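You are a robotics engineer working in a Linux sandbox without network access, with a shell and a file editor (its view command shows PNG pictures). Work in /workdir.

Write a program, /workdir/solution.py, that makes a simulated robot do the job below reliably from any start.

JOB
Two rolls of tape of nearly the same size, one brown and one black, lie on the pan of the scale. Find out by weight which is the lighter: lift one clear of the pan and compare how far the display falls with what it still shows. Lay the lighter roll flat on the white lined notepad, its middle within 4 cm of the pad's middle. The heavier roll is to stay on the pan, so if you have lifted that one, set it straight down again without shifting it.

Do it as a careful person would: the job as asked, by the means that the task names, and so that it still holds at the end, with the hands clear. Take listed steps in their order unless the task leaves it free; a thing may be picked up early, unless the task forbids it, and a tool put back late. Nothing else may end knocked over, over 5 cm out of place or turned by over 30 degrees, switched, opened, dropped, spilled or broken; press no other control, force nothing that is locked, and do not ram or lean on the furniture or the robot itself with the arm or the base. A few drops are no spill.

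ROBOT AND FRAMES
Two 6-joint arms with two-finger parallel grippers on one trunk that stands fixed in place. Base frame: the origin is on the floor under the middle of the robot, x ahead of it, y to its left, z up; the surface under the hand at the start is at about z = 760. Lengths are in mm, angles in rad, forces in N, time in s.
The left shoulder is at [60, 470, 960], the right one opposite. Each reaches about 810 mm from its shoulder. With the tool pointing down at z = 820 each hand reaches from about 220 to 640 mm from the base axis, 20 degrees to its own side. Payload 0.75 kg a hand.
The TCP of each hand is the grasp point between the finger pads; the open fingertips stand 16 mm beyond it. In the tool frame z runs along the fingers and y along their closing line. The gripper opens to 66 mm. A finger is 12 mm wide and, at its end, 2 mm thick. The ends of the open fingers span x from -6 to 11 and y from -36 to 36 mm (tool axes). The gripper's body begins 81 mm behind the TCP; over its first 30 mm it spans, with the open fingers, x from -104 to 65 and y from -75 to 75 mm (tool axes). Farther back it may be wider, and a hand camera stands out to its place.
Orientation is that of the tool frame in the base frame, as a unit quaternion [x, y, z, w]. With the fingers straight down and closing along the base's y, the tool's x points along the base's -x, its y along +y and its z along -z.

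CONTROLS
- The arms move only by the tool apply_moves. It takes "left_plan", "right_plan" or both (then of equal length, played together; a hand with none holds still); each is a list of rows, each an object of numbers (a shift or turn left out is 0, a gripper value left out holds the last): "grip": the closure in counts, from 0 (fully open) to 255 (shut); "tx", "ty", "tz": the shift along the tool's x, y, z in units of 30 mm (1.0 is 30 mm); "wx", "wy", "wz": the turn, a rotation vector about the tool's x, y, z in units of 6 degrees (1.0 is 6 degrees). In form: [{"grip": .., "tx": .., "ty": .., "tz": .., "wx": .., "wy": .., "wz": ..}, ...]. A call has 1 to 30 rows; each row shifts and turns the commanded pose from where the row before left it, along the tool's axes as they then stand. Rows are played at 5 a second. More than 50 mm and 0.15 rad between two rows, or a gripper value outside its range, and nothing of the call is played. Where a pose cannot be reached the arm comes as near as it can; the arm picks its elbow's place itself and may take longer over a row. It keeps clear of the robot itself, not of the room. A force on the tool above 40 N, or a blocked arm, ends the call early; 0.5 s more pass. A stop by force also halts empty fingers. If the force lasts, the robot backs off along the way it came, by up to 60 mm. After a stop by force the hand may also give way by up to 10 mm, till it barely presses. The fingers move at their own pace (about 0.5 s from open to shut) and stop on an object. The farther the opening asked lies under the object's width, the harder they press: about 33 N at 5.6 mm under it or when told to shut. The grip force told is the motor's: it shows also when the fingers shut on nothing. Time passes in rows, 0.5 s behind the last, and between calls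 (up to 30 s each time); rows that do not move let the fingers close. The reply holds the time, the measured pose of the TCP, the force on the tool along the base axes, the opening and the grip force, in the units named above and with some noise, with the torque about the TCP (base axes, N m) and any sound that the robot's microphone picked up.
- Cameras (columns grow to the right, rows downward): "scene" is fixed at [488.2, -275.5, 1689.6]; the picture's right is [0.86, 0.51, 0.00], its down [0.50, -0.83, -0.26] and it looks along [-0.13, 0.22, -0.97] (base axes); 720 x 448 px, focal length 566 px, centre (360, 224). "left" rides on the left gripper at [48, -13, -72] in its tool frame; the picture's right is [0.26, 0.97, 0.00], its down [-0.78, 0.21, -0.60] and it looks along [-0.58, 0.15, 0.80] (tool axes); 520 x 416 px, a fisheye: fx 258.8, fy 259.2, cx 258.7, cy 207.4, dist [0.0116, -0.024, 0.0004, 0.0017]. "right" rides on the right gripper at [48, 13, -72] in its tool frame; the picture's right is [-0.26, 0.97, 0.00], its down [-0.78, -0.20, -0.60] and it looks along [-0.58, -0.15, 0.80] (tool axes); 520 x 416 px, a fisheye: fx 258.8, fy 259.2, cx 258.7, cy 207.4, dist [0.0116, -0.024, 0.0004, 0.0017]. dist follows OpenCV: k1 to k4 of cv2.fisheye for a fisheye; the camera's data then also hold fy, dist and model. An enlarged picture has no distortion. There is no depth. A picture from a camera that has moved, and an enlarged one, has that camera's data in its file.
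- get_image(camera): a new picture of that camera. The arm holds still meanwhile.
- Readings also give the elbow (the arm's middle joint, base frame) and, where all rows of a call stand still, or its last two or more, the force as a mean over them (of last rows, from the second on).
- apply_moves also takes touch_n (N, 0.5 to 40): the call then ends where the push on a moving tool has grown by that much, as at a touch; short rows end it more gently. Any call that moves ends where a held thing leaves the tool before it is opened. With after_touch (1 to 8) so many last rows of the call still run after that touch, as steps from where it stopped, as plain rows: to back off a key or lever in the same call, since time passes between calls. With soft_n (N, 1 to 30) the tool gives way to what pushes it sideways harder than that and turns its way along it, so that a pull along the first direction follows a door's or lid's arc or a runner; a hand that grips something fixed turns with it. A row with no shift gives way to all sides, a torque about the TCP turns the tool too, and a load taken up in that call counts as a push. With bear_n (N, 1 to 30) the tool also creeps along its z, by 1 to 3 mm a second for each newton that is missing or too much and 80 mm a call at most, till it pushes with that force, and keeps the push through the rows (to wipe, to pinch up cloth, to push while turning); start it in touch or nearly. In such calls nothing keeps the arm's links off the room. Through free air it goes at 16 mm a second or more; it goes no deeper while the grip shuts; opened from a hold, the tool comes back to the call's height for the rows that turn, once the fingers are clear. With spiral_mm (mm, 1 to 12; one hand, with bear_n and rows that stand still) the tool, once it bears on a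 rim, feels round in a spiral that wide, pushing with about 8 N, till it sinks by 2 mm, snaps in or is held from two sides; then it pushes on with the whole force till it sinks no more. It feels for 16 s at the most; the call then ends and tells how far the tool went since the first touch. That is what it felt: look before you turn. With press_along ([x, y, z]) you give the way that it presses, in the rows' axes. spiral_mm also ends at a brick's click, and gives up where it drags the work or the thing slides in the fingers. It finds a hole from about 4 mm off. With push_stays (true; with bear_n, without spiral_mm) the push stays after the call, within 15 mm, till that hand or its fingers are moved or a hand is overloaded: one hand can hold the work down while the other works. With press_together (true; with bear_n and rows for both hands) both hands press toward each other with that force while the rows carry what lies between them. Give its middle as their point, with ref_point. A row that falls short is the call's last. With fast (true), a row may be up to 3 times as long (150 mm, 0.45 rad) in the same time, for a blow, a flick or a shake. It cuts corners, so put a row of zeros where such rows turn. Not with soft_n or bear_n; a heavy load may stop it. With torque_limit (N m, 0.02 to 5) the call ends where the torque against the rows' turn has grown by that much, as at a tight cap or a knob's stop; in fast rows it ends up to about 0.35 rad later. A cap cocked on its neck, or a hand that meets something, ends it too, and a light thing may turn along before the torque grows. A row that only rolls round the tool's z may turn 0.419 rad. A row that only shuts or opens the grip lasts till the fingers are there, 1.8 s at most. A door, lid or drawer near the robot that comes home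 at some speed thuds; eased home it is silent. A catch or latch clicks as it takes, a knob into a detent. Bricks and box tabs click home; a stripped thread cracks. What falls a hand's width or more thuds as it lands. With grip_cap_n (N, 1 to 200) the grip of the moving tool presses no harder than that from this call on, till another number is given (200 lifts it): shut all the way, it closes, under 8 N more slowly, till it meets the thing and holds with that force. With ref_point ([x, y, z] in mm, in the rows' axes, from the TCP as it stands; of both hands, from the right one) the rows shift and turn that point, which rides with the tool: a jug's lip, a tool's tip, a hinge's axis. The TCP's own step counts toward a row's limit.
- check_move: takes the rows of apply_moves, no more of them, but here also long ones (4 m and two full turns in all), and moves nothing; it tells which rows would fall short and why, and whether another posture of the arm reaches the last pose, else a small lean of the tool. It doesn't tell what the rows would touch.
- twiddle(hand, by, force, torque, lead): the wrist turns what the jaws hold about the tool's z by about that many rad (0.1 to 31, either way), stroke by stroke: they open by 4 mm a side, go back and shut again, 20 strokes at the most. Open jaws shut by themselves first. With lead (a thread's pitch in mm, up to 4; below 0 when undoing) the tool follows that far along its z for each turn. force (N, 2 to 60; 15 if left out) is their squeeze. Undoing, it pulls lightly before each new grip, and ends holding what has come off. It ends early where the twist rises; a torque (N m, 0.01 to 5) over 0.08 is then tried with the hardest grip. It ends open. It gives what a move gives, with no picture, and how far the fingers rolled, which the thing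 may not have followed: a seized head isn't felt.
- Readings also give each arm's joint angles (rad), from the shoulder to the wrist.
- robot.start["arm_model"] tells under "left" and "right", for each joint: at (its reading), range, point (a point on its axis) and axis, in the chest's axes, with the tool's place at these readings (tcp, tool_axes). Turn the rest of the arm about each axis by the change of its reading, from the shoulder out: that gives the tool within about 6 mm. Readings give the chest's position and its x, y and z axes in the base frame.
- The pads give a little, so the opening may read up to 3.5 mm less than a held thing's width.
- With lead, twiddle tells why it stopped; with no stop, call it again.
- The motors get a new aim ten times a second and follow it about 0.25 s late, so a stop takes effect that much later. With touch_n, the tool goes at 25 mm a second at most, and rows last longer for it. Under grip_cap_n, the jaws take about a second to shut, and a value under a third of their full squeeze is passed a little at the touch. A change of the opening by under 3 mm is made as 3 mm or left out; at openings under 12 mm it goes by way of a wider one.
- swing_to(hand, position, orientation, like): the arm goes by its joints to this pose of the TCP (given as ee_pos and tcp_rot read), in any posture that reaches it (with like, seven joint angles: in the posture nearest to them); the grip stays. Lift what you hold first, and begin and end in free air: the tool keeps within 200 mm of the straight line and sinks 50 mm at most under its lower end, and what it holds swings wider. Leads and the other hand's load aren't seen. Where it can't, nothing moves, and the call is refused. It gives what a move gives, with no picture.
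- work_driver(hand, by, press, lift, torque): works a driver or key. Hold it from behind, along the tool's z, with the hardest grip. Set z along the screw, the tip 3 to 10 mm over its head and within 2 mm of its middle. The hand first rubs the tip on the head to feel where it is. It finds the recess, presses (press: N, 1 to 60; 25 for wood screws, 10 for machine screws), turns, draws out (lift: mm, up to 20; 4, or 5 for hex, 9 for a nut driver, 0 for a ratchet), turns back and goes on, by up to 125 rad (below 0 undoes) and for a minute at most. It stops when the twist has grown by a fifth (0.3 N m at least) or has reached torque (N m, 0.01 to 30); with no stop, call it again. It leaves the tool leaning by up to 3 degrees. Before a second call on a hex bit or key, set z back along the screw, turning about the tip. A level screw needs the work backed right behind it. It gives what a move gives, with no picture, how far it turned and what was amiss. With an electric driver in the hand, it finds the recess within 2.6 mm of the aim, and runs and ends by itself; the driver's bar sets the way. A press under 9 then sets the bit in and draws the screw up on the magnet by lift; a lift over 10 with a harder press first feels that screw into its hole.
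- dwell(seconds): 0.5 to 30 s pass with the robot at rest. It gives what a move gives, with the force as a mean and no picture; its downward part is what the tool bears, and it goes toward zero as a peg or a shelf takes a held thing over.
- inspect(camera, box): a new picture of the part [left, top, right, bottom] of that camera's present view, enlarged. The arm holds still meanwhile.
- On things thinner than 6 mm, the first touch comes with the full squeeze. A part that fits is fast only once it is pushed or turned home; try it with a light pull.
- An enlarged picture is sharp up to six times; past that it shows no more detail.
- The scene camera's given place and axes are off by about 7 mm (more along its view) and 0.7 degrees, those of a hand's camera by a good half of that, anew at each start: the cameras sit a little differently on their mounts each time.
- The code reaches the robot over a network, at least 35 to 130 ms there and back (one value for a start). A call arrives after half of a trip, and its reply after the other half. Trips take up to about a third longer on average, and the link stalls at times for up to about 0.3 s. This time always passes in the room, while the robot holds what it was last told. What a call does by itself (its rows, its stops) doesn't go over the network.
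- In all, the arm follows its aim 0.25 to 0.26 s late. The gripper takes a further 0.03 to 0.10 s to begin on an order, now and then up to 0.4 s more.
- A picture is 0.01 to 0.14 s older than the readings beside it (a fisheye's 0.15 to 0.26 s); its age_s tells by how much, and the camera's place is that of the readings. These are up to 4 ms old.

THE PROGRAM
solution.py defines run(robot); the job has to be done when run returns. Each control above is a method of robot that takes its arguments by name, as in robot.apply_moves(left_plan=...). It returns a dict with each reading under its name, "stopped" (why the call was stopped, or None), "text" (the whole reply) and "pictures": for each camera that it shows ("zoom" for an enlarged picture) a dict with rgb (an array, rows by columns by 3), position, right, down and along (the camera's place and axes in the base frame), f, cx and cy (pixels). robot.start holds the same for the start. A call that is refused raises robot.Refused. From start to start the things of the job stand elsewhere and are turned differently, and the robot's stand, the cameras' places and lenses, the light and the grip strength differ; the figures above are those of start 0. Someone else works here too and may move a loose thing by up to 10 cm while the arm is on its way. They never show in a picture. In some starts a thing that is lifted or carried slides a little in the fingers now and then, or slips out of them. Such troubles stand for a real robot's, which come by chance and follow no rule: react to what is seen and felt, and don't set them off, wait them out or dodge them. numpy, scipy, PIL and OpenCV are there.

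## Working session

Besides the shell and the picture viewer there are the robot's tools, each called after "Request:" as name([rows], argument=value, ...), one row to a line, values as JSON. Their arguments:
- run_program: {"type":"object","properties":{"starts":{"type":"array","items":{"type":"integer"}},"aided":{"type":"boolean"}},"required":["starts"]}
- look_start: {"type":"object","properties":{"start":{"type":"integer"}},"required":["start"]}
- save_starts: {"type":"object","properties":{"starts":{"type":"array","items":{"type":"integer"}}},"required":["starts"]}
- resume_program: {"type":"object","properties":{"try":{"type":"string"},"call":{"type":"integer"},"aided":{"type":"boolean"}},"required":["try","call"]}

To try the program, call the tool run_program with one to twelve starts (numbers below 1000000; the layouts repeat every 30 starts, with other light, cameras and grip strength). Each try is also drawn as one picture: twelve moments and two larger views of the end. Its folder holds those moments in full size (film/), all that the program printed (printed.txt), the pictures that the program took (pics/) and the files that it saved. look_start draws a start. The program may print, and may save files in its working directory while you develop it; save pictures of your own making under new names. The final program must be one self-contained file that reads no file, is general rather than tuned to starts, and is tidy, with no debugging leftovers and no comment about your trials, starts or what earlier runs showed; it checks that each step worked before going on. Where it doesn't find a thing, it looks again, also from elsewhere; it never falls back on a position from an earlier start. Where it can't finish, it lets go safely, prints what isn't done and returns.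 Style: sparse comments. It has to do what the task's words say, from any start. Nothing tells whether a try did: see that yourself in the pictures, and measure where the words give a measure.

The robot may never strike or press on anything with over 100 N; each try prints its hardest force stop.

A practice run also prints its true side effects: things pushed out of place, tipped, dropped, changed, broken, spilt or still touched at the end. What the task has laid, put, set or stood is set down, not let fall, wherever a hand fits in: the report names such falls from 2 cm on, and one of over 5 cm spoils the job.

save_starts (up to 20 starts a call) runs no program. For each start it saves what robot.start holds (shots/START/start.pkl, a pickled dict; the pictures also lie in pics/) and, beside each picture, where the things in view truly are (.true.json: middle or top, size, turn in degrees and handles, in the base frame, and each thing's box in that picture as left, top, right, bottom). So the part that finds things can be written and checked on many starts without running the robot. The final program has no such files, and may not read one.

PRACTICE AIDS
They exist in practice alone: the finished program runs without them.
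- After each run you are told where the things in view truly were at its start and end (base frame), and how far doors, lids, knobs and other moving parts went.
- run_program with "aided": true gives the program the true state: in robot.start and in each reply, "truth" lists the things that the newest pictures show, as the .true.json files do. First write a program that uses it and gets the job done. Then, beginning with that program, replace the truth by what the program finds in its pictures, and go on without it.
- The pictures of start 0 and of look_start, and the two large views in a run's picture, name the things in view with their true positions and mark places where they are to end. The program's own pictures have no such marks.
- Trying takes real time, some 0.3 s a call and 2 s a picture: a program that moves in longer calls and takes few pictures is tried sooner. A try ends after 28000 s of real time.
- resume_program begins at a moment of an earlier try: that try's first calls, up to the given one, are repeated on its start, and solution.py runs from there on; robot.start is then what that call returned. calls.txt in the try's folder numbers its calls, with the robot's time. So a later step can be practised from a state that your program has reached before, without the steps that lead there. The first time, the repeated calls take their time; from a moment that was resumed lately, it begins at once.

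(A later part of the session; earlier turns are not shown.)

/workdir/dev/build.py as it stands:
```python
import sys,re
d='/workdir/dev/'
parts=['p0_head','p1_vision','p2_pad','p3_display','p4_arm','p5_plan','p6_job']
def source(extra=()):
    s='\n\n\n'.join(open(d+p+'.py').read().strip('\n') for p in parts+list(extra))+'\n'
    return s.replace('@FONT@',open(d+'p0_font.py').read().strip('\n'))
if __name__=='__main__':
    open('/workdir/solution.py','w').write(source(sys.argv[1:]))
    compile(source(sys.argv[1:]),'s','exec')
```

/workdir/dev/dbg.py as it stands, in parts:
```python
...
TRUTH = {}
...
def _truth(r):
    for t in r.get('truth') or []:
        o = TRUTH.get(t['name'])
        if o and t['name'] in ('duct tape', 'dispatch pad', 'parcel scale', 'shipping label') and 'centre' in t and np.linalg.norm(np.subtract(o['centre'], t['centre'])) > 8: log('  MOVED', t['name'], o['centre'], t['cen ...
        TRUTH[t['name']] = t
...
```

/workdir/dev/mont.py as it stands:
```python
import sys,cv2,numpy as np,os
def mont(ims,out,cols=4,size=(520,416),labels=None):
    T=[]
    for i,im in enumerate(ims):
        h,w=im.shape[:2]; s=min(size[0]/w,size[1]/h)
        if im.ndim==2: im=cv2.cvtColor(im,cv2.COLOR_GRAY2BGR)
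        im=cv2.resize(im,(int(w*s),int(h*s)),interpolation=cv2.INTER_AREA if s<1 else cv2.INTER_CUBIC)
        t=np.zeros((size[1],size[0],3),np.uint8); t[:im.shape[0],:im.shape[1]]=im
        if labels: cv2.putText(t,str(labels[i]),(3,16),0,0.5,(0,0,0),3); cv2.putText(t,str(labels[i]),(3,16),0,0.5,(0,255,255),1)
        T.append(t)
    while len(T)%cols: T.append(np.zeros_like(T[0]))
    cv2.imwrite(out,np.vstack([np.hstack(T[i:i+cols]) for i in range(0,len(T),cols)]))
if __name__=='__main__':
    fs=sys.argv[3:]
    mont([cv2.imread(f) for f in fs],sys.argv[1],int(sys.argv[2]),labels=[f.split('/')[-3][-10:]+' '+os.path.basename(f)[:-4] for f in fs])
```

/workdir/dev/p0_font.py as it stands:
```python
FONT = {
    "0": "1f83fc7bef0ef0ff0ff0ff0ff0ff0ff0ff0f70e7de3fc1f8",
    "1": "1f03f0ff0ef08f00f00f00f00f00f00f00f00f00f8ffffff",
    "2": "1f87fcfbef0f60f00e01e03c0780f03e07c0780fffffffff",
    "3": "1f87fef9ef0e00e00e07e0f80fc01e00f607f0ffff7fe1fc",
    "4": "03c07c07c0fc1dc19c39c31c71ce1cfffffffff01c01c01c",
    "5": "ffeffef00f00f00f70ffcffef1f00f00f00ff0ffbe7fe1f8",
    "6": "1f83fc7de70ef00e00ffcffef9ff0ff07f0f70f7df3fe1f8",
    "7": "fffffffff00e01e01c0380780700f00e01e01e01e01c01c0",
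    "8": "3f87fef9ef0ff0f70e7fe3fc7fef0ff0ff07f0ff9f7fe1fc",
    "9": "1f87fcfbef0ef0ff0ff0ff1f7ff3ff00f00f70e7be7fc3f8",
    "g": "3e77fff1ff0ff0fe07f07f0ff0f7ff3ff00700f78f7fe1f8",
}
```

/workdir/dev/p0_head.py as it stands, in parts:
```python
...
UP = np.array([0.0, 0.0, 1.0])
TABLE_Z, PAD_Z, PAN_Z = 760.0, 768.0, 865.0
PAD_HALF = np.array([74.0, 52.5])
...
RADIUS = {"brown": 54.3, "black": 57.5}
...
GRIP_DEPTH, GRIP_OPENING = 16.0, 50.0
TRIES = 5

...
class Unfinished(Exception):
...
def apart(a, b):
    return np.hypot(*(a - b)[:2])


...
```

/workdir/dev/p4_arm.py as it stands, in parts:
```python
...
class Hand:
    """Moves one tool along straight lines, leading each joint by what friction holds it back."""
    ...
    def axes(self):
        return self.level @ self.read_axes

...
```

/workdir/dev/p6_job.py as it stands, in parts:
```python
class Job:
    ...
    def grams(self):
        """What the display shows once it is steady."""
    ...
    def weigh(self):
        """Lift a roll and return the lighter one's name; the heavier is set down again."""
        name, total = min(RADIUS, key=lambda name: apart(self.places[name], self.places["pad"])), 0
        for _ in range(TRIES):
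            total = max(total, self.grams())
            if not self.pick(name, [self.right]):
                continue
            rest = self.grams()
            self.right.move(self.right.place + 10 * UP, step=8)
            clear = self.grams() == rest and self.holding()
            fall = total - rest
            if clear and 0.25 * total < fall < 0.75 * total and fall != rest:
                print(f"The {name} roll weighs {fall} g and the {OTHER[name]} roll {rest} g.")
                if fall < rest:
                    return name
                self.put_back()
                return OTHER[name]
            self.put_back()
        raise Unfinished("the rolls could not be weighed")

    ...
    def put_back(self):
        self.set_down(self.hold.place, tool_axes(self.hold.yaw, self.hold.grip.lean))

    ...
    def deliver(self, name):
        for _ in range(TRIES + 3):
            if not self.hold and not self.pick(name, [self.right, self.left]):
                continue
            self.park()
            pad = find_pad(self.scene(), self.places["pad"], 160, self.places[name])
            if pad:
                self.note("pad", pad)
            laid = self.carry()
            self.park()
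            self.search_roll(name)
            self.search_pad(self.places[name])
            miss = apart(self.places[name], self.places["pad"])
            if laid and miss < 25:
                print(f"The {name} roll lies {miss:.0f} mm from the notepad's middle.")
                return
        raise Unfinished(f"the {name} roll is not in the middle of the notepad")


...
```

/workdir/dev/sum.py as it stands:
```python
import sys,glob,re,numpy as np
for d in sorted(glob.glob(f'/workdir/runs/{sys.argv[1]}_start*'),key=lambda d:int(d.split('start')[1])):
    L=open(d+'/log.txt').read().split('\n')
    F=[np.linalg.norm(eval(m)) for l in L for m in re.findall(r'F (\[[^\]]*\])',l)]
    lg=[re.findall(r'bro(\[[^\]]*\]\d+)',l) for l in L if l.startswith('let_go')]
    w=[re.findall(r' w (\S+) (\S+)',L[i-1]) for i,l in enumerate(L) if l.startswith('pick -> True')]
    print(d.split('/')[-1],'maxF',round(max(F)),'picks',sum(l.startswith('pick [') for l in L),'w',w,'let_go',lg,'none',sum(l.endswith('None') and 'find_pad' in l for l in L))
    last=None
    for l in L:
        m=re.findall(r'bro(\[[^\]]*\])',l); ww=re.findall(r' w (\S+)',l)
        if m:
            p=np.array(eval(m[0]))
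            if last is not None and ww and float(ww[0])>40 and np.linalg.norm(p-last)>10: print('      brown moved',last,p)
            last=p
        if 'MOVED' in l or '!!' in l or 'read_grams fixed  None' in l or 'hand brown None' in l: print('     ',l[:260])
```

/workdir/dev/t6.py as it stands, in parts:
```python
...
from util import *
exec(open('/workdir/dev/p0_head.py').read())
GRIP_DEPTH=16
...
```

Request:
run_program(starts=[29,30,31,32,33,34,35,36,37,38,43,50], aided=true)

```text
start 29: the program ran to its end; ended at 55 s after 43 calls; force stops 0; side effects: none; picture: runs/015_start29/film.png
truly, at the start (base frame, mm): brown parcel tape middle [440.0, -338.0, 889.0], turned -90.0 degrees; dispatch pad middle [327.0, -24.0, 764.0], turned 13.0 degrees; duct tape middle [440.0, -498.0, 889.0], turned -90.0 degrees; parcel scale middle [440.0, -418.0, 970.0], turned -90.0 degrees; black divider board middle [422.0, 347.0, 835.0], turned -111.0 degrees; parcel scale tare button middle [296.0, -478.0, 824.0], slid to -0.0 (shut 0.0, open 2.0); mat grip pack middle [419.0, 385.0, 776.0], turned -93.0 degrees; white ballpoint pen middle [332.0, 441.0, 766.0], turned -93.0 degrees; yellow parcel tape middle [286.0, 384.0, 784.0], turned -90.0 degrees; white ballpoint pen middle [482.0, 423.0, 766.0], turned -91.0 degrees; mat grip pack middle [421.0, 340.0, 776.0], turned -93.0 degrees; black grip box middle [447.0, 317.0, 797.0], turned -93.0 degrees; mat grip pack middle [411.0, 296.0, 776.0], turned -93.0 degrees; mat grip pack middle [419.0, 295.0, 768.0], turned -93.0 degrees; small white box middle [577.0, 393.0, 774.0], turned -94.0 degrees; orange crayon marker middle [509.0, 306.0, 774.0], turned 177.0 degrees
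truly, at the end (base frame, mm): brown parcel tape middle [313.0, -31.0, 792.0], turned -2.0 degrees; dispatch pad middle [327.0, -24.0, 764.0], turned 12.0 degrees; duct tape middle [440.0, -498.0, 889.0], turned -90.0 degrees; parcel scale tare button middle [296.0, -478.0, 824.0], slid to -0.0 (shut 0.0, open 2.0); parcel scale middle [440.0, -418.0, 970.0], turned -90.0 degrees; white ballpoint pen middle [332.0, 441.0, 766.0], turned -93.0 degrees; yellow parcel tape middle [286.0, 384.0, 784.0], turned -90.0 degrees; black divider board middle [422.0, 347.0, 835.0], turned -111.0 degrees; mat grip pack middle [421.0, 340.0, 776.0], turned -93.0 degrees; amber parcel tape middle [268.0, 279.0, 782.0], turned -90.0 degrees; black grip box middle [447.0, 317.0, 797.0], turned -93.0 degrees; grey doormat middle [518.0, 757.0, 775.0], its own corners [[134.0, 1051.0, 730.0], [130.0, 533.0, 731.0], [913.0, 476.0, 778.0], [929.0, 961.0, 778.0]], 100% lying open; mat grip pack middle [411.0, 296.0, 776.0], turned -93.0 degrees; grey doormat middle [527.0, 753.0, 770.0], its own corners [[140.0, 1048.0, 729.0], [135.0, 530.0, 729.0], [919.0, 475.0, 773.0], [936.0, 960.0, 773.0]], 100% lying open; mat grip pack middle [419.0, 295.0, 768.0], turned -93.0 degrees
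truly, parts that move: parcel scale tare button slides from 0 (shut) to 2 (open) mm: -0 at the start, -0 to -0 on the way, -0 at the end; stapler arm turns from 0 (shut) to 9 (open) degrees: -0 at the start, -0 to -0 on the way, -0 at the end
The brown roll weighs 200 g and the black roll 240 g.
The brown roll lies 16 mm from the notepad's middle.
The black roll lies on the pan.

start 30: the program ran to its end; ended at 69 s after 56 calls; force stops 0; side effects: none; picture: runs/015_start30/film.png
truly, at the start (base frame, mm): brown parcel tape middle [540.0, -203.0, 889.0], turned -90.0 degrees; dispatch pad middle [411.0, -22.0, 764.0], turned -89.0 degrees; parcel scale tare button middle [396.0, -343.0, 824.0], slid to -0.0 (shut 0.0, open 2.0); duct tape middle [540.0, -363.0, 889.0], turned -90.0 degrees; amber parcel tape middle [368.0, 279.0, 782.0], turned -90.0 degrees; parcel scale middle [540.0, -283.0, 970.0], turned -90.0 degrees; shipping label middle [555.0, 65.0, 761.0], its own corners [[514.0, 2.0, 761.0], [590.0, -2.0, 761.0], [596.0, 128.0, 761.0], [520.0, 132.0, 761.0]], 100% lying open; mat grip pack middle [513.0, 251.0, 776.0], turned -93.0 degrees
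truly, at the end (base frame, mm): brown parcel tape middle [404.0, -24.0, 792.0], turned -80.0 degrees; dispatch pad middle [412.0, -21.0, 764.0], turned -89.0 degrees; parcel scale tare button middle [396.0, -343.0, 824.0], slid to -0.0 (shut 0.0, open 2.0); yellow parcel tape middle [386.0, 384.0, 784.0], turned -90.0 degrees; duct tape middle [540.0, -363.0, 889.0], turned -90.0 degrees; black divider board middle [522.0, 347.0, 835.0], turned -111.0 degrees; amber parcel tape middle [368.0, 279.0, 782.0], turned -90.0 degrees; mat grip pack middle [521.0, 340.0, 776.0], turned -93.0 degrees; mat grip pack middle [517.0, 340.0, 768.0], turned -93.0 degrees
truly, parts that move: parcel scale tare button slides from 0 (shut) to 2 (open) mm: -0 at the start, -0 to -0 on the way, -0 at the end; top drawer unit drawer slides from 0 (shut) to 455 (open) mm: 0 at the start, 0 to 0 on the way, 0 at the end
The brown roll weighs 200 g and the black roll 240 g.
The brown roll lies 8 mm from the notepad's middle.
The black roll lies on the pan.

start 31: the program ran to its end; ended at 74 s after 53 calls; force stops 0; side effects: none; picture: runs/015_start31/film.png
truly, at the start (base frame, mm): brown parcel tape middle [540.0, -326.0, 889.0], turned -90.0 degrees; dispatch pad middle [414.0, -32.0, 764.0], turned -167.0 degrees; black divider board middle [522.0, 397.0, 835.0], turned -112.0 degrees; parcel scale tare button middle [396.0, -466.0, 824.0], slid to -0.0 (shut 0.0, open 2.0); yellow parcel tape middle [386.0, 434.0, 784.0], turned -90.0 degrees; duct tape middle [540.0, -486.0, 889.0], turned -90.0 degrees; white ballpoint pen middle [433.0, 491.0, 766.0], turned -93.0 degrees; amber parcel tape middle [368.0, 329.0, 782.0], turned -90.0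 degrees; mat grip pack middle [520.0, 434.0, 776.0], turned -93.0 degrees; parcel scale middle [540.0, -406.0, 970.0], turned -90.0 degrees; mat grip pack middle [521.0, 390.0, 776.0], turned -93.0 degrees; mat grip pack middle [511.0, 346.0, 776.0], turned -93.0 degrees; black grip box middle [547.0, 367.0, 797.0], turned -93.0 degrees; mat grip pack middle [519.0, 345.0, 768.0], turned -93.0 degrees; mat grip pack middle [513.0, 301.0, 776.0], turned -93.0 degrees; white ballpoint pen middle [583.0, 472.0, 766.0], turned -91.0 degrees
truly, at the end (base frame, mm): brown parcel tape middle [410.0, -27.0, 792.0], turned -62.0 degrees; dispatch pad middle [414.0, -31.0, 764.0], turned -167.0 degrees; parcel scale tare button middle [396.0, -466.0, 824.0], slid to -0.0 (shut 0.0, open 2.0); duct tape middle [540.0, -486.0, 889.0], turned -90.0 degrees; yellow parcel tape middle [386.0, 434.0, 784.0], turned -90.0 degrees; white ballpoint pen middle [433.0, 491.0, 766.0], turned -93.0 degrees; black divider board middle [522.0, 397.0, 835.0], turned -112.0 degrees; amber parcel tape middle [368.0, 329.0, 782.0], turned -90.0 degrees; parcel scale middle [540.0, -406.0, 970.0], turned -90.0 degrees; mat grip pack middle [521.0, 390.0, 776.0], turned -93.0 degrees; mat grip pack middle [511.0, 346.0, 776.0], turned -93.0 degrees; black grip box middle [547.0, 367.0, 797.0], turned -93.0 degrees; mat grip pack middle [519.0, 345.0, 768.0], turned -93.0 degrees
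truly, parts that move: parcel scale tare button slides from 0 (shut) to 2 (open) mm: -0 at the start, -0 to -0 on the way, -0 at the end; top drawer unit drawer slides from 0 (shut) to 455 (open) mm: 0 at the start, 0 to 0 on the way, 0 at the end; stapler arm turns from 0 (shut) to 9 (open) degrees: -0 at the start, -0 to -0 on the way, -0 at the end
The brown roll weighs 200 g and the black roll 240 g.
The brown roll lies 7 mm from the notepad's middle.
The black roll lies on the pan.

start 32: the program ran to its end; ended at 59 s after 46 calls; force stops 0; side effects: none; picture: runs/015_start32/film.png
truly, at the start (base frame, mm): brown parcel tape middle [490.0, -321.0, 889.0], turned -90.0 degrees; dispatch pad middle [440.0, -38.0, 764.0], turned 79.0 degrees; duct tape middle [490.0, -481.0, 889.0], turned -90.0 degrees; parcel scale tare button middle [346.0, -461.0, 824.0], slid to -0.0 (shut 0.0, open 2.0); parcel scale middle [490.0, -401.0, 970.0], turned -90.0 degrees; shipping label middle [505.0, 115.0, 761.0], its own corners [[464.0, 52.0, 761.0], [540.0, 48.0, 761.0], [546.0, 178.0, 761.0], [470.0, 182.0, 761.0]], 100% lying open; amber parcel tape middle [318.0, 329.0, 782.0], turned -90.0 degrees; mat grip pack middle [463.0, 301.0, 776.0], turned -93.0 degrees
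truly, at the end (base frame, mm): brown parcel tape middle [439.0, -40.0, 792.0], turned -64.0 degrees; dispatch pad middle [440.0, -38.0, 764.0], turned 79.0 degrees; parcel scale tare button middle [346.0, -461.0, 824.0], slid to -0.0 (shut 0.0, open 2.0); duct tape middle [490.0, -481.0, 889.0], turned -90.0 degrees; yellow parcel tape middle [336.0, 434.0, 784.0], turned -90.0 degrees; black divider board middle [472.0, 397.0, 835.0], turned -111.0 degrees; parcel scale middle [490.0, -401.0, 970.0], turned -90.0 degrees; amber parcel tape middle [318.0, 329.0, 782.0], turned -90.0 degrees; mat grip pack middle [471.0, 390.0, 776.0], turned -93.0 degrees; mat grip pack middle [467.0, 390.0, 768.0], turned -93.0 degrees; mat grip pack middle [461.0, 346.0, 776.0], turned -93.0 degrees; black grip box middle [497.0, 367.0, 797.0], turned -93.0 degrees; mat grip pack middle [469.0, 345.0, 768.0], turned -93.0 degrees; mat grip pack middle [463.0, 301.0, 776.0], turned -93.0 degrees
truly, parts that move: parcel scale tare button slides from 0 (shut) to 2 (open) mm: -0 at the start, -0 to -0 on the way, -0 at the end; stapler arm turns from 0 (shut) to 9 (open) degrees: -0 at the start, -0 to -0 on the way, -0 at the end
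The brown roll weighs 200 g and the black roll 240 g.
The brown roll lies 3 mm from the notepad's middle.
The black roll lies on the pan.

start 33: the program ran to its end; ended at 72 s after 52 calls; force stops 0; side effects: none; picture: runs/015_start33/film.png
truly, at the start (base frame, mm): brown parcel tape middle [440.0, -100.0, 889.0], turned -90.0 degrees; dispatch pad middle [310.0, 110.0, 764.0], turned -90.0 degrees; duct tape middle [440.0, -260.0, 889.0], turned -90.0 degrees; parcel scale tare button middle [296.0, -240.0, 824.0], slid to -0.0 (shut 0.0, open 2.0); parcel scale middle [440.0, -180.0, 970.0], turned -90.0 degrees; shipping label middle [455.0, 115.0, 761.0], its own corners [[414.0, 52.0, 761.0], [490.0, 48.0, 761.0], [496.0, 178.0, 761.0], [420.0, 182.0, 761.0]], 100% lying open; mat grip pack middle [413.0, 301.0, 776.0], turned -93.0 degrees; amber parcel tape middle [268.0, 329.0, 782.0], turned -90.0 degrees; black divider board middle [422.0, 397.0, 835.0], turned -111.0 degrees; mat grip pack middle [411.0, 346.0, 776.0], turned -93.0 degrees; black grip box middle [447.0, 367.0, 797.0], turned -93.0 degrees; mat grip pack middle [421.0, 390.0, 776.0], turned -93.0 degrees; mat grip pack middle [417.0, 390.0, 768.0], turned -93.0 degrees; orange crayon marker middle [509.0, 356.0, 774.0], turned 177.0 degrees; yellow parcel tape middle [286.0, 434.0, 784.0], turned -90.0 degrees; mat grip pack middle [419.0, 435.0, 776.0], turned -93.0 degrees
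truly, at the end (base frame, mm): brown parcel tape middle [319.0, 120.0, 792.0], turned -39.0 degrees; dispatch pad middle [308.0, 109.0, 764.0], turned -90.0 degrees; yellow parcel tape middle [286.0, 434.0, 784.0], turned -90.0 degrees; black divider board middle [422.0, 397.0, 835.0], turned -111.0 degrees; mat grip pack middle [421.0, 390.0, 776.0], turned -93.0 degrees; amber parcel tape middle [268.0, 329.0, 782.0], turned -90.0 degrees; mat grip pack middle [417.0, 390.0, 768.0], turned -93.0 degrees; black grip box middle [447.0, 367.0, 797.0], turned -93.0 degrees; mat grip pack middle [411.0, 346.0, 776.0], turned -93.0 degrees; duct tape middle [440.0, -260.0, 889.0], turned -90.0 degrees; mat grip pack middle [419.0, 345.0, 768.0], turned -93.0 degrees; parcel scale tare button middle [296.0, -240.0, 824.0], slid to -0.0 (shut 0.0, open 2.0); mat grip pack middle [413.0, 301.0, 776.0], turned -93.0 degrees; orange crayon marker middle [509.0, 356.0, 774.0], turned 177.0 degrees; small white box middle [577.0, 443.0, 774.0], turned -94.0 degrees; grey doormat middle [518.0, 807.0, 775.0], its own corners [[134.0, 1101.0, 730.0], [130.0, 583.0, 731.0], [913.0, 526.0, 778.0], [929.0, 1011.0, 778.0]], 100% lying open
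truly, parts that move: parcel scale tare button slides from 0 (shut) to 2 (open) mm: -0 at the start, -0 to -0 on the way, -0 at the end
The brown roll weighs 200 g and the black roll 240 g.
The brown roll lies 15 mm from the notepad's middle.
The black roll lies on the pan.

start 34: the program ran to its end; ended at 66 s after 45 calls; force stops 0; side effects: none; picture: runs/015_start34/film.png
truly, at the start (base frame, mm): brown parcel tape middle [490.0, -222.0, 889.0], turned -90.0 degrees; dispatch pad middle [371.0, -18.0, 764.0], turned 144.0 degrees; duct tape middle [490.0, -382.0, 889.0], turned -90.0 degrees; parcel scale tare button middle [346.0, -362.0, 824.0], slid to -0.0 (shut 0.0, open 2.0); parcel scale middle [490.0, -302.0, 970.0], turned -90.0 degrees; amber parcel tape middle [318.0, 279.0, 782.0], turned -90.0 degrees; shipping label middle [505.0, 65.0, 761.0], its own corners [[464.0, 2.0, 761.0], [540.0, -2.0, 761.0], [546.0, 128.0, 761.0], [470.0, 132.0, 761.0]], 100% lying open; mat grip pack middle [461.0, 296.0, 776.0], turned -93.0 degrees; black divider board middle [472.0, 347.0, 835.0], turned -111.0 degrees; black grip box middle [497.0, 317.0, 797.0], turned -93.0 degrees; yellow parcel tape middle [336.0, 384.0, 784.0], turned -90.0 degrees; mat grip pack middle [471.0, 340.0, 776.0], turned -93.0 degrees
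truly, at the end (base frame, mm): brown parcel tape middle [367.0, -10.0, 792.0], turned -73.0 degrees; dispatch pad middle [371.0, -18.0, 764.0], turned 144.0 degrees; parcel scale tare button middle [346.0, -362.0, 824.0], slid to -0.0 (shut 0.0, open 2.0); duct tape middle [490.0, -382.0, 889.0], turned -90.0 degrees; yellow parcel tape middle [336.0, 384.0, 784.0], turned -90.0 degrees; black divider board middle [472.0, 347.0, 835.0], turned -111.0 degrees; amber parcel tape middle [318.0, 279.0, 782.0], turned -90.0 degrees; mat grip pack middle [471.0, 340.0, 776.0], turned -93.0 degrees; parcel scale middle [490.0, -302.0, 970.0], turned -90.0 degrees; mat grip pack middle [461.0, 296.0, 776.0], turned -93.0 degrees; black grip box middle [497.0, 317.0, 797.0], turned -93.0 degrees; mat grip pack middle [469.0, 295.0, 768.0], turned -93.0 degrees
truly, parts that move: parcel scale tare button slides from 0 (shut) to 2 (open) mm: -0 at the start, -0 to -0 on the way, -0 at the end; top drawer unit drawer slides from 0 (shut) to 455 (open) mm: 0 at the start, 0 to 0 on the way, 0 at the end
The brown roll weighs 200 g and the black roll 240 g.
The brown roll lies 9 mm from the notepad's middle.
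The black roll lies on the pan.

start 35: the program ran to its end; ended at 58 s after 47 calls; force stops 0; side effects: none; picture: runs/015_start35/film.png
truly, at the start (base frame, mm): brown parcel tape middle [490.0, -215.0, 889.0], turned -90.0 degrees; dispatch pad middle [340.0, -15.0, 764.0], turned 140.0 degrees; duct tape middle [490.0, -375.0, 889.0], turned -90.0 degrees; parcel scale tare button middle [346.0, -355.0, 824.0], slid to -0.0 (shut 0.0, open 2.0); parcel scale middle [490.0, -295.0, 970.0], turned -90.0 degrees; amber parcel tape middle [318.0, 279.0, 782.0], turned -90.0 degrees; shipping label middle [505.0, 65.0, 761.0], its own corners [[464.0, 2.0, 761.0], [540.0, -2.0, 761.0], [546.0, 128.0, 761.0], [470.0, 132.0, 761.0]], 100% lying open; mat grip pack middle [463.0, 251.0, 776.0], turned -93.0 degrees; black divider board middle [472.0, 347.0, 835.0], turned -111.0 degrees; mat grip pack middle [461.0, 296.0, 776.0], turned -93.0 degrees; mat grip pack middle [469.0, 295.0, 768.0], turned -93.0 degrees
truly, at the end (base frame, mm): brown parcel tape middle [339.0, -8.0, 792.0], turned -57.0 degrees; dispatch pad middle [340.0, -14.0, 764.0], turned 140.0 degrees; parcel scale tare button middle [346.0, -355.0, 824.0], slid to -0.0 (shut 0.0, open 2.0); duct tape middle [490.0, -375.0, 889.0], turned -90.0 degrees; yellow parcel tape middle [336.0, 384.0, 784.0], turned -90.0 degrees; black divider board middle [472.0, 347.0, 835.0], turned -111.0 degrees; amber parcel tape middle [318.0, 279.0, 782.0], turned -90.0 degrees; mat grip pack middle [471.0, 340.0, 776.0], turned -93.0 degrees; parcel scale middle [490.0, -295.0, 970.0], turned -90.0 degrees; mat grip pack middle [461.0, 296.0, 776.0], turned -93.0 degrees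; black grip box middle [497.0, 317.0, 797.0], turned -93.0 degrees; mat grip pack middle [469.0, 295.0, 768.0], turned -93.0 degrees
truly, parts that move: parcel scale tare button slides from 0 (shut) to 2 (open) mm: -0 at the start, -0 to -0 on the way, -0 at the end
The brown roll weighs 200 g and the black roll 240 g.
The brown roll lies 6 mm from the notepad's middle.
The black roll lies on the pan.

start 36: the program ran to its end; ended at 85 s after 74 calls; force stops 0; side effects: none; picture: runs/015_start36/film.png
truly, at the start (base frame, mm): brown parcel tape middle [540.0, -186.0, 889.0], turned -90.0 degrees; dispatch pad middle [352.0, -9.0, 764.0], turned 177.0 degrees; parcel scale tare button middle [396.0, -326.0, 824.0], slid to -0.0 (shut 0.0, open 2.0); duct tape middle [540.0, -346.0, 889.0], turned -90.0 degrees; amber parcel tape middle [368.0, 279.0, 782.0], turned -90.0 degrees; parcel scale middle [540.0, -266.0, 970.0], turned -90.0 degrees; shipping label middle [555.0, 65.0, 761.0], its own corners [[514.0, 2.0, 761.0], [590.0, -2.0, 761.0], [596.0, 128.0, 761.0], [520.0, 132.0, 761.0]], 100% lying open; mat grip pack middle [513.0, 251.0, 776.0], turned -93.0 degrees; mat grip pack middle [511.0, 296.0, 776.0], turned -93.0 degrees
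truly, at the end (base frame, mm): brown parcel tape middle [356.0, -14.0, 792.0], turned -91.0 degrees; dispatch pad middle [352.0, -9.0, 764.0], turned 177.0 degrees; yellow parcel tape middle [386.0, 384.0, 784.0], turned -90.0 degrees; parcel scale tare button middle [396.0, -326.0, 824.0], slid to -0.0 (shut 0.0, open 2.0); duct tape middle [540.0, -346.0, 889.0], turned -90.0 degrees; black divider board middle [522.0, 347.0, 835.0], turned -111.0 degrees; amber parcel tape middle [368.0, 279.0, 782.0], turned -90.0 degrees; mat grip pack middle [521.0, 340.0, 776.0], turned -93.0 degrees; mat grip pack middle [517.0, 340.0, 768.0], turned -93.0 degrees
truly, parts that move: parcel scale tare button slides from 0 (shut) to 2 (open) mm: -0 at the start, -0 to -0 on the way, -0 at the end; top drawer unit drawer slides from 0 (shut) to 455 (open) mm: 0 at the start, 0 to 0 on the way, 0 at the end
The brown roll weighs 200 g and the black roll 240 g.
The brown roll lies 7 mm from the notepad's middle.
The black roll lies on the pan.

start 37: the program ran to its end; ended at 78 s after 53 calls; force stops 0; side effects: none; picture: runs/015_start37/film.png
truly, at the start (base frame, mm): brown parcel tape middle [590.0, -167.0, 889.0], turned -90.0 degrees; dispatch pad middle [429.0, 20.0, 764.0], turned 19.0 degrees; parcel scale tare button middle [446.0, -307.0, 824.0], slid to -0.0 (shut 0.0, open 2.0); duct tape middle [590.0, -327.0, 889.0], turned -90.0 degrees; amber parcel tape middle [418.0, 329.0, 782.0], turned -90.0 degrees; parcel scale middle [590.0, -247.0, 970.0], turned -90.0 degrees
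truly, at the end (base frame, mm): brown parcel tape middle [429.0, 20.0, 792.0], turned -66.0 degrees; dispatch pad middle [429.0, 20.0, 764.0], turned 19.0 degrees; yellow parcel tape middle [436.0, 434.0, 784.0], turned -90.0 degrees; parcel scale tare button middle [446.0, -307.0, 824.0], slid to -0.0 (shut 0.0, open 2.0); amber parcel tape middle [418.0, 329.0, 782.0], turned -90.0 degrees; black divider board middle [572.0, 397.0, 835.0], turned -111.0 degrees; duct tape middle [590.0, -327.0, 889.0], turned -90.0 degrees; mat grip pack middle [571.0, 390.0, 776.0], turned -93.0 degrees
truly, parts that move: parcel scale tare button slides from 0 (shut) to 2 (open) mm: -0 at the start, -0 to -0 on the way, -0 at the end; top drawer unit drawer slides from 0 (shut) to 455 (open) mm: 0 at the start, 0 to 0 on the way, 0 at the end
The brown roll weighs 200 g and the black roll 240 g.
The brown roll lies 1 mm from the notepad's middle.
The black roll lies on the pan.

start 38: the program ran to its end; ended at 76 s after 54 calls; force stops 0; side effects: none; picture: runs/015_start38/film.png
truly, at the start (base frame, mm): brown parcel tape middle [440.0, -220.0, 889.0], turned -90.0 degrees; dispatch pad middle [319.0, -26.0, 764.0], turned -42.0 degrees; duct tape middle [440.0, -380.0, 889.0], turned -90.0 degrees; parcel scale tare button middle [296.0, -360.0, 824.0], slid to -0.0 (shut 0.0, open 2.0); parcel scale middle [440.0, -300.0, 970.0], turned -90.0 degrees; shipping label middle [505.0, 115.0, 761.0], its own corners [[464.0, 52.0, 761.0], [540.0, 48.0, 761.0], [546.0, 178.0, 761.0], [470.0, 182.0, 761.0]], 100% lying open; amber parcel tape middle [318.0, 329.0, 782.0], turned -90.0 degrees; mat grip pack middle [463.0, 301.0, 776.0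], turned -93.0 degrees
truly, at the end (base frame, mm): brown parcel tape middle [314.0, -19.0, 792.0], turned -88.0 degrees; dispatch pad middle [319.0, -26.0, 764.0], turned -42.0 degrees; duct tape middle [440.0, -380.0, 889.0], turned -90.0 degrees; yellow parcel tape middle [336.0, 434.0, 784.0], turned -90.0 degrees; parcel scale tare button middle [296.0, -360.0, 824.0], slid to -0.0 (shut 0.0, open 2.0); white ballpoint pen middle [382.0, 491.0, 766.0], turned -93.0 degrees; black divider board middle [472.0, 397.0, 835.0], turned -111.0 degrees; amber parcel tape middle [318.0, 329.0, 782.0], turned -90.0 degrees; mat grip pack middle [471.0, 390.0, 776.0], turned -93.0 degrees; parcel scale middle [440.0, -300.0, 970.0], turned -90.0 degrees; mat grip pack middle [461.0, 346.0, 776.0], turned -93.0 degrees; black grip box middle [497.0, 367.0, 797.0], turned -93.0 degrees; mat grip pack middle [469.0, 345.0, 768.0], turned -93.0 degrees; mat grip pack middle [463.0, 301.0, 776.0], turned -93.0 degrees
truly, parts that move: parcel scale tare button slides from 0 (shut) to 2 (open) mm: -0 at the start, -0 to -0 on the way, -0 at the end; top drawer unit drawer slides from 0 (shut) to 455 (open) mm: 0 at the start, 0 to 0 on the way, 0 at the end
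The brown roll weighs 200 g and the black roll 240 g.
The brown roll lies 15 mm from the notepad's middle.
The black roll lies on the pan.

start 43: the program ran to its end; ended at 60 s after 45 calls; force stops 0; side effects: none; picture: runs/015_start43/film.png
truly, at the start (base frame, mm): brown parcel tape middle [440.0, -69.0, 889.0], turned -90.0 degrees; dispatch pad middle [310.0, 141.0, 764.0], turned -90.0 degrees; parcel scale tare button middle [296.0, -209.0, 824.0], slid to -0.0 (shut 0.0, open 2.0); duct tape middle [440.0, -229.0, 889.0], turned -90.0 degrees; parcel scale middle [440.0, -149.0, 970.0], turned -90.0 degrees; amber parcel tape middle [268.0, 329.0, 782.0], turned -90.0 degrees; mat grip pack middle [413.0, 301.0, 776.0], turned -93.0 degrees; mat grip pack middle [409.0, 301.0, 768.0], turned -93.0 degrees; black divider board middle [422.0, 397.0, 835.0], turned -111.0 degrees; shipping label middle [455.0, 115.0, 761.0], its own corners [[414.0, 52.0, 761.0], [490.0, 48.0, 761.0], [496.0, 178.0, 761.0], [420.0, 182.0, 761.0]], 100% lying open; mat grip pack middle [411.0, 346.0, 776.0], turned -93.0 degrees; black grip box middle [447.0, 367.0, 797.0], turned -93.0 degrees; mat grip pack middle [421.0, 390.0, 776.0], turned -93.0 degrees; mat grip pack middle [417.0, 390.0, 768.0], turned -93.0 degrees; yellow parcel tape middle [286.0, 434.0, 784.0], turned -90.0 degrees; orange crayon marker middle [509.0, 356.0, 774.0], turned 177.0 degrees
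truly, at the end (base frame, mm): brown parcel tape middle [309.0, 140.0, 792.0], turned -45.0 degrees; dispatch pad middle [310.0, 141.0, 764.0], turned -90.0 degrees; yellow parcel tape middle [286.0, 434.0, 784.0], turned -90.0 degrees; black divider board middle [422.0, 397.0, 835.0], turned -111.0 degrees; mat grip pack middle [421.0, 390.0, 776.0], turned -93.0 degrees; amber parcel tape middle [268.0, 329.0, 782.0], turned -90.0 degrees; mat grip pack middle [417.0, 390.0, 768.0], turned -93.0 degrees; black grip box middle [447.0, 367.0, 797.0], turned -93.0 degrees; mat grip pack middle [411.0, 346.0, 776.0], turned -93.0 degrees; mat grip pack middle [419.0, 345.0, 768.0], turned -93.0 degrees; mat grip pack middle [413.0, 301.0, 776.0], turned -93.0 degrees; mat grip pack middle [409.0, 301.0, 768.0], turned -93.0 degrees; duct tape middle [440.0, -229.0, 889.0], turned -90.0 degrees; orange crayon marker middle [509.0, 356.0, 774.0], turned 177.0 degrees; small white box middle [577.0, 443.0, 774.0], turned -94.0 degrees; parcel scale tare button middle [296.0, -209.0, 824.0], slid to -0.0 (shut 0.0, open 2.0)
truly, parts that move: parcel scale tare button slides from 0 (shut) to 2 (open) mm: -0 at the start, -0 to -0 on the way, -0 at the end
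The brown roll weighs 200 g and the black roll 240 g.
The brown roll lies 2 mm from the notepad's middle.
The black roll lies on the pan.

start 50: the program ran to its end; ended at 72 s after 54 calls; force stops 0; side effects: none; picture: runs/015_start50/film.png
truly, at the start (base frame, mm): brown parcel tape middle [490.0, -377.0, 889.0], turned -90.0 degrees; dispatch pad middle [326.0, -98.0, 764.0], turned -113.0 degrees; black divider board middle [472.0, 397.0, 835.0], turned -111.0 degrees; yellow parcel tape middle [336.0, 434.0, 784.0], turned -90.0 degrees; mat grip pack middle [469.0, 435.0, 776.0], turned -93.0 degrees; white ballpoint pen middle [382.0, 491.0, 766.0], turned -93.0 degrees; mat grip pack middle [471.0, 390.0, 776.0], turned -93.0 degrees; black grip box middle [497.0, 367.0, 797.0], turned -93.0 degrees; mat grip pack middle [461.0, 346.0, 776.0], turned -93.0 degrees; amber parcel tape middle [318.0, 329.0, 782.0], turned -90.0 degrees; white ballpoint pen middle [532.0, 473.0, 766.0], turned -91.0 degrees; mat grip pack middle [463.0, 301.0, 776.0], turned -93.0 degrees; orange crayon marker middle [559.0, 356.0, 774.0], turned 177.0 degrees; small white box middle [627.0, 443.0, 774.0], turned -94.0 degrees; white film roll middle [678.0, 415.0, 792.0], turned -90.0 degrees; duct tape middle [490.0, -537.0, 889.0], turned -90.0 degrees
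truly, at the end (base frame, mm): brown parcel tape middle [328.0, -90.0, 792.0], turned -106.0 degrees; dispatch pad middle [326.0, -97.0, 764.0], turned -113.0 degrees; parcel scale tare button middle [346.0, -517.0, 824.0], slid to -0.0 (shut 0.0, open 2.0); duct tape middle [490.0, -537.0, 889.0], turned -90.0 degrees; parcel scale middle [490.0, -457.0, 970.0], turned -90.0 degrees; black grip box middle [497.0, 367.0, 797.0], turned -93.0 degrees
truly, parts that move: parcel scale tare button slides from 0 (shut) to 2 (open) mm: -0 at the start, -0 to -0 on the way, -0 at the end; stapler arm turns from 0 (shut) to 9 (open) degrees: -0 at the start, -0 to -0 on the way, -0 at the end
The brown roll weighs 200 g and the black roll 240 g.
The brown roll lies 7 mm from the notepad's middle.
The black roll lies on the pan.
```

```bash
cd /workdir && python3 dev/sum.py 015
```

```text
015_start29 maxF 22 picks 1 w [[('16.8', '33.0')]] let_go [['[315, -28, 800]9']] none 0
015_start30 maxF 22 picks 2 w [[('21.3', '32.8')]] let_go [['[405, -24, 794]2']] none 0
      brown moved [ 540 -203  889] [ 572 -231  889]
      brown moved [ 572 -231  889] [ 591 -248  889]
015_start31 maxF 21 picks 1 w [[('17.8', '30.1')]] let_go [['[410, -25, 794]2']] none 0
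        find_roll hand brown None
015_start32 maxF 22 picks 1 w [[('18.3', '33.1')]] let_go [['[439, -40, 793]1']] none 0
015_start33 maxF 32 picks 1 w [[('17.4', '28.8')]] let_go [['[320, 123, 793]1']] none 0
015_start34 maxF 21 picks 1 w [[('17.3', '33.0')]] let_go [['[367, -11, 797]6']] none 0
015_start35 maxF 22 picks 1 w [[('18.8', '28.8')]] let_go [['[340, -7, 794]2']] none 0
015_start36 maxF 28 picks 3 w [[('20.0', '33.0')]] let_go [['[621, -200, 889]0'], ['[356, -14, 793]2']] none 0
      brown moved [ 540 -186  889] [ 582 -193  889]
      brown moved [ 582 -193  889] [ 621 -200  889]
        read_grams fixed  None
        read_grams fixed  None
        read_grams fixed  None
        read_grams fixed  None
015_start37 maxF 32 picks 1 w [[('19.5', '27.9')]] let_go [['[429, 20, 793]1']] none 0
015_start38 maxF 23 picks 1 w [[('19.1', '33.7')]] let_go [['[314, -18, 792]0']] none 0
        find_roll hand brown None
015_start43 maxF 28 picks 1 w [[('19.5', '32.8')]] let_go [['[311, 143, 799]8']] none 0
015_start50 maxF 21 picks 2 w [[('16.8', '25.3')]] let_go [['[329, -90, 797]6']] none 0
      brown moved [ 490 -377  889] [ 553 -398  889]
```

```bash
cd /workdir && sed -n '/^weigh/,/^weigh ->/p' runs/015_start36/log.txt | sed 's/ duc\[.*//' | cut -c1-170; ls runs/015_start36/pics/*zoom.png | tr '\n' ' '
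```

```text
weigh [] 
grams [] 
watch_display [0] 
  t5.1 l to [ 270.    68.2 1220. ] err [-3.4  3.3  4.2] [-0.6 -0.5 -0. ] F [5.0, -14.3, 13.2] w 65.9 0.0 bro[540, -186, 889]0
  read_grams fixed  440
  read_grams fixed  440
grams -> 440
pick ['brown'] bro[540, -186, 889]0
approach [] bro[540, -186, 889]0
  t10.5 r to [ 471.5 -176.8 1019. ] err [-1.2  2.1 -0.3] [0.2 0.4 0.1] F [-13.0, -7.3, -3.9] w 50.0 0.1 bro[540, -186, 889]0
  find_roll hand brown (array([ 552.5, -181.1,  918. ]), 0.88, array([ 0.4, -2.7]))
shift_scene [array([ 9.7,  9.6, -0. ])] bro[540, -186, 889]0
  find_roll hand black (array([ 556. , -341.4,  917.3]), 0.61, array([ 0.1, -2.3]))
  t12.3 r to [ 524.4 -142.   953.3] err [ 1.3  0.3 -0.6] [ 0.4  0.1 -0.2] F [-13.9, -8.4, -1.3] w 50.0 0.0 bro[582, -193, 889]0
  find_roll hand brown (array([ 552.7, -183.7,  912.4]), 0.86, array([-0.6,  0.6]))
approach -> 0.5278089161338282
  t15.7 r to [ 529.8 -143.4  896.3] err [-0.9 -1.2 -2.4] [-0.3 -0.1 -0.2] F [1.5, 2.3, 5.9] w 50.0 0.0 bro[621, -200, 889]0
   opening 0 0.0 [ 529.1 -145.5  891.8] bro[621, -200, 889]0
let_go [] bro[621, -200, 889]0
  t18.6 r to [ 529.1 -145.5  966.8] err [ 1.6 -0.8  0.5]  F [0.6, 1.3, -7.7] w 0.0 25.7 bro[621, -200, 889]0
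pick -> False
grams [] bro[621, -200, 889]0
  read_grams fixed  440
  read_grams fixed  440
grams -> 440
pick ['brown'] bro[621, -200, 889]0
approach [] bro[621, -200, 889]0
  t22.8 r to [ 486.7 -168.6 1016.3] err [ 0.1 -1.5 -0.2] [ 0.3  0.1 -0.5] F [14.4, 9.7, 1.4] w 49.7 0.0 bro[621, -200, 889]0
  find_roll hand brown (array([ 618.6, -198.8,  920.5]), 0.79, array([-0.2,  0.1]))
pick -> False
grams [] bro[621, -200, 889]0
  read_grams fixed  None
  read_grams fixed  None
  read_grams fixed  None
  read_grams fixed  None
watch_display [1] bro[621, -200, 889]0
  t29.1 l to [ 255.   112.8 1250. ] err [-3.9  4.   3.2] [-0.6 -0.4 -0.2] F [4.4, -11.0, 10.2] w 65.9 0.0 bro[621, -200, 889]0
  read_grams fixed  440
  read_grams fixed  440
grams -> 440
pick ['brown'] bro[621, -200, 889]0
approach [] bro[621, -200, 889]0
  t34.0 r to [ 552.6 -214.  1024.7] err [-1.1  2.1  0.3] [-0.   0.3 -0.3] F [-17.9, -7.0, -6.7] w 49.7 0.0 bro[621, -200, 889]0
  find_roll hand brown (array([ 626.1, -200.4,  915.6]), 0.78, array([-0.1,  0.2]))
  find_roll hand black None
  t35.6 r to [ 588.3 -174.4  954.9] err [ 1.7 -2.8  0.1] [ 0.2  0.2 -0.1] F [-18.9, -9.4, -2.2] w 49.7 0.1 bro[621, -200, 889]0
  find_roll hand brown (array([ 626.4, -194.9,  908.5]), 0.85, array([-0.2, -0. ]))
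approach -> 0.9760745227662311
  t39.2 r to [ 588.1 -168.9  892.4] err [-3.7  3.3 -1.9] [0.2 0.1 0.3] F [2.9, 1.4, 5.9] w 49.7 0.1 bro[621, -200, 889]0
   opening 0 20.0 [ 584.2 -165.3  890.1] bro[618, -198, 889]0
  t41.9 r to [ 584.2 -165.3  920.1] err [ 0.   0.1 -7.2] [-0.2  0.6  0.2] F [1.1, 0.7, -11.0] w 20.0 33.0 bro[618, -198, 912]1
pick -> True
grams [] bro[618, -198, 912]1
  read_grams fixed  240
  read_grams fixed  240
grams -> 240
  t45.5 r to [ 584.5 -164.7  924.8] err [0.3 0.3 1.4]  F [0.0, 0.7, -11.3] w 20.0 33.2 bro[618, -197, 925]1
grams [] bro[618, -197, 925]1
  read_grams fixed  240
  read_grams fixed  240
grams -> 240
weigh -> brown
runs/015_start36/pics/008_zoom.png runs/015_start36/pics/010_zoom.png runs/015_start36/pics/021_zoom.png runs/015_start36/pics/023_zoom.png runs/015_start36/pics/028_zoom.png runs/015_start36/pics/030_zoom.png runs/015_start36/pics/032_zoom.png runs/015_start36/pics/034_zoom.png runs/015_start36/pics/039_zoom.png runs/015_start36/pics/041_zoom.png runs/015_start36/pics/052_zoom.png runs/015_start36/pics/054_zoom.png runs/015_start36/pics/057_zoom.png runs/015_start36/pics/060_zoom.png 
```

```bash
cd /workdir && python3 dev/mont.py /tmp/m.png 3 runs/015_start36/pics/{012,013,014,015}_right.png runs/015_start36/pics/{028,039}_zoom.png 2>/dev/null || python3 dev/mont.py /tmp/m.png 3 $(ls runs/015_start36/pics/*_right.png | sed -n 2,4p) runs/015_start36/pics/{023,028,039}_zoom.png; grep -n age runs/015_start36/pics/015_right.json | head -2 | cut -c1-300
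```

```text
1:{"position": [454.1, -168.0, 996.7], "right": [-0.2838, 0.9538, 0.0985], "down": [0.4766, 0.0512, 0.8776], "along": [0.8321, 0.296, -0.4692], "f": 258.8, "cx": 258.7, "cy": 207.4, "fy": 259.2, "dist": [0.0116, -0.024, 0.0004, 0.0017], "model": "fisheye", "age_s": 0.227}
```

View /tmp/m.png

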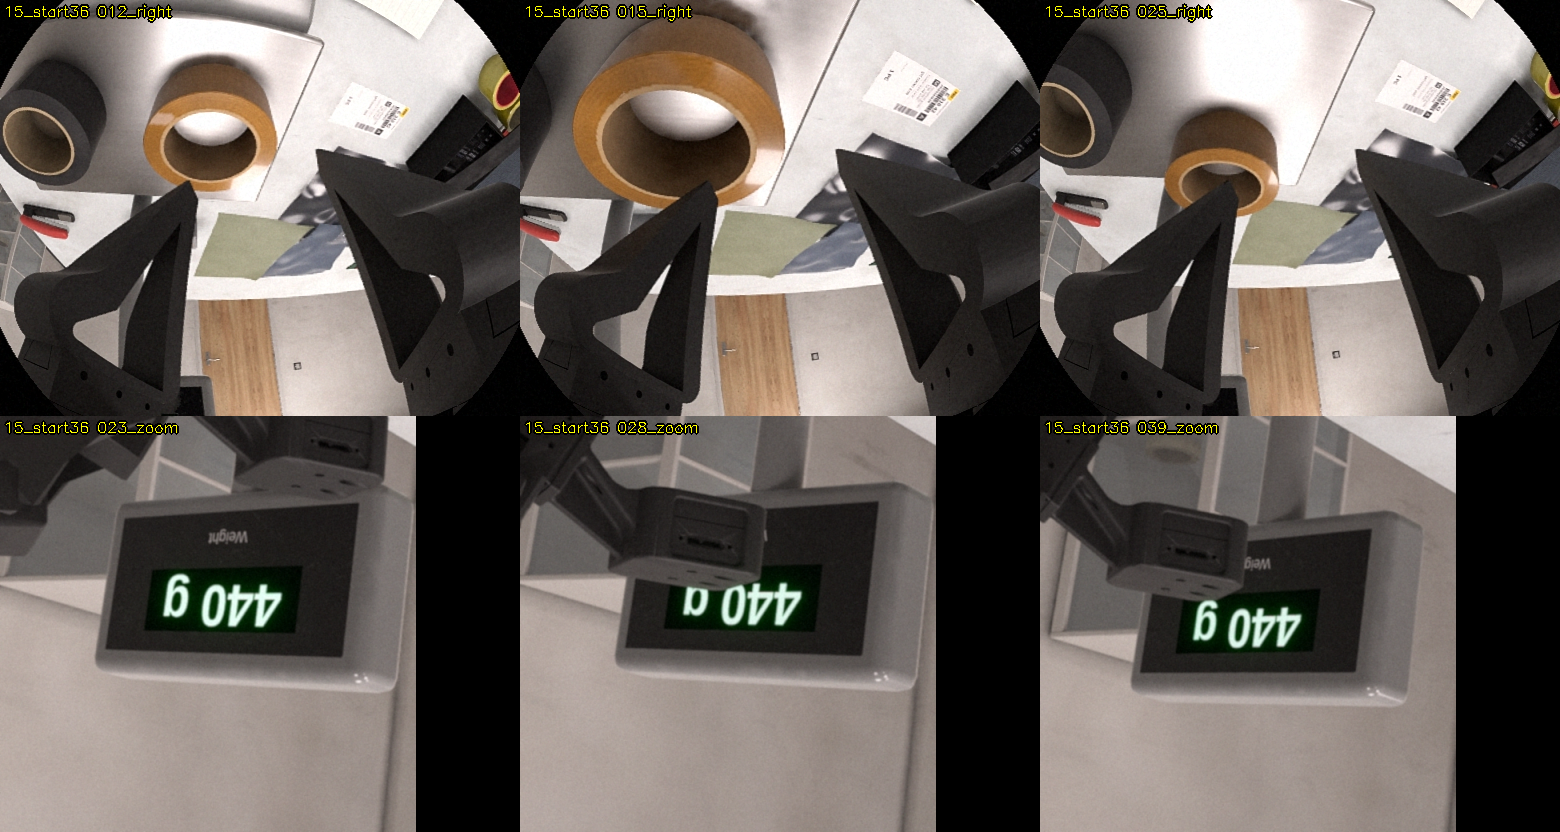

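```bash
cd /workdir && python3 - <<'E'
s=open('dev/p6_job.py').read()
s=s.replace('''        name, total = min(RADIUS, key=lambda name: apart(self.places[name], self.places["pad"])), 0
        for _ in range(TRIES):
            total = max(total, self.grams())
''','''        name = min(RADIUS, key=lambda name: apart(self.places[name], self.places["pad"]))
        total = self.grams()
        for _ in range(TRIES):
''')
s=s.replace('''            self.put_back()
        raise Unfinished("the rolls could not be weighed")''','''            self.put_back()
            total = max(total, self.grams())
        raise Unfinished("the rolls could not be weighed")''')
s=s.replace('range(TRIES + 3)','range(TRIES)')
open('dev/p6_job.py','w').write(s)
s=open('dev/p0_head.py').read()
s=s.replace('TRIES = 5','TRIES = 8').replace('TABLE_Z, PAD_Z, PAN_Z = 760.0, 768.0, 865.0','PAD_Z, PAN_Z = 768.0, 865.0')
open('dev/p0_head.py','w').write(s)
E
grep -n TABLE_Z dev/p*.py; cat > dev/snap.py <<'E'
import pickle
SN = []
JOB = []
_init = Job.__init__
def _init2(self, robot): _init(self, robot); JOB.append(self)
Job.__init__ = _init2
def snap(tag, hand, expected):
    r = hand.rig.robot.get_image(camera=hand.side); _truth(r)
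    SN.append(dict(tag=tag, pic=r['pictures'][hand.side], level=hand.level, place=hand.place, axes=hand.axes, expected=expected, truth=dict(TRUTH)))
    pickle.dump(SN, open('snaps.pkl', 'wb'))
_so3 = Hand.set_opening
def _so4(self, *o):
    j = JOB[0]
    if o == (0,): snap('pre', self, j.places['brown'])
    _so3(self, *o)
Hand.set_opening = _so4
_sd = Job.set_down
def _sd2(self, place, axes):
    h = self.hold.hand
    snap('held', h, h.place + 16 * UP - self.hold.grip.side * h.axes[:, 1] * 46.15)
    return _sd(self, place, axes)
Job.set_down = _sd2
E
python3 dev/build.py dbg snap
```

```text
(no output)
```

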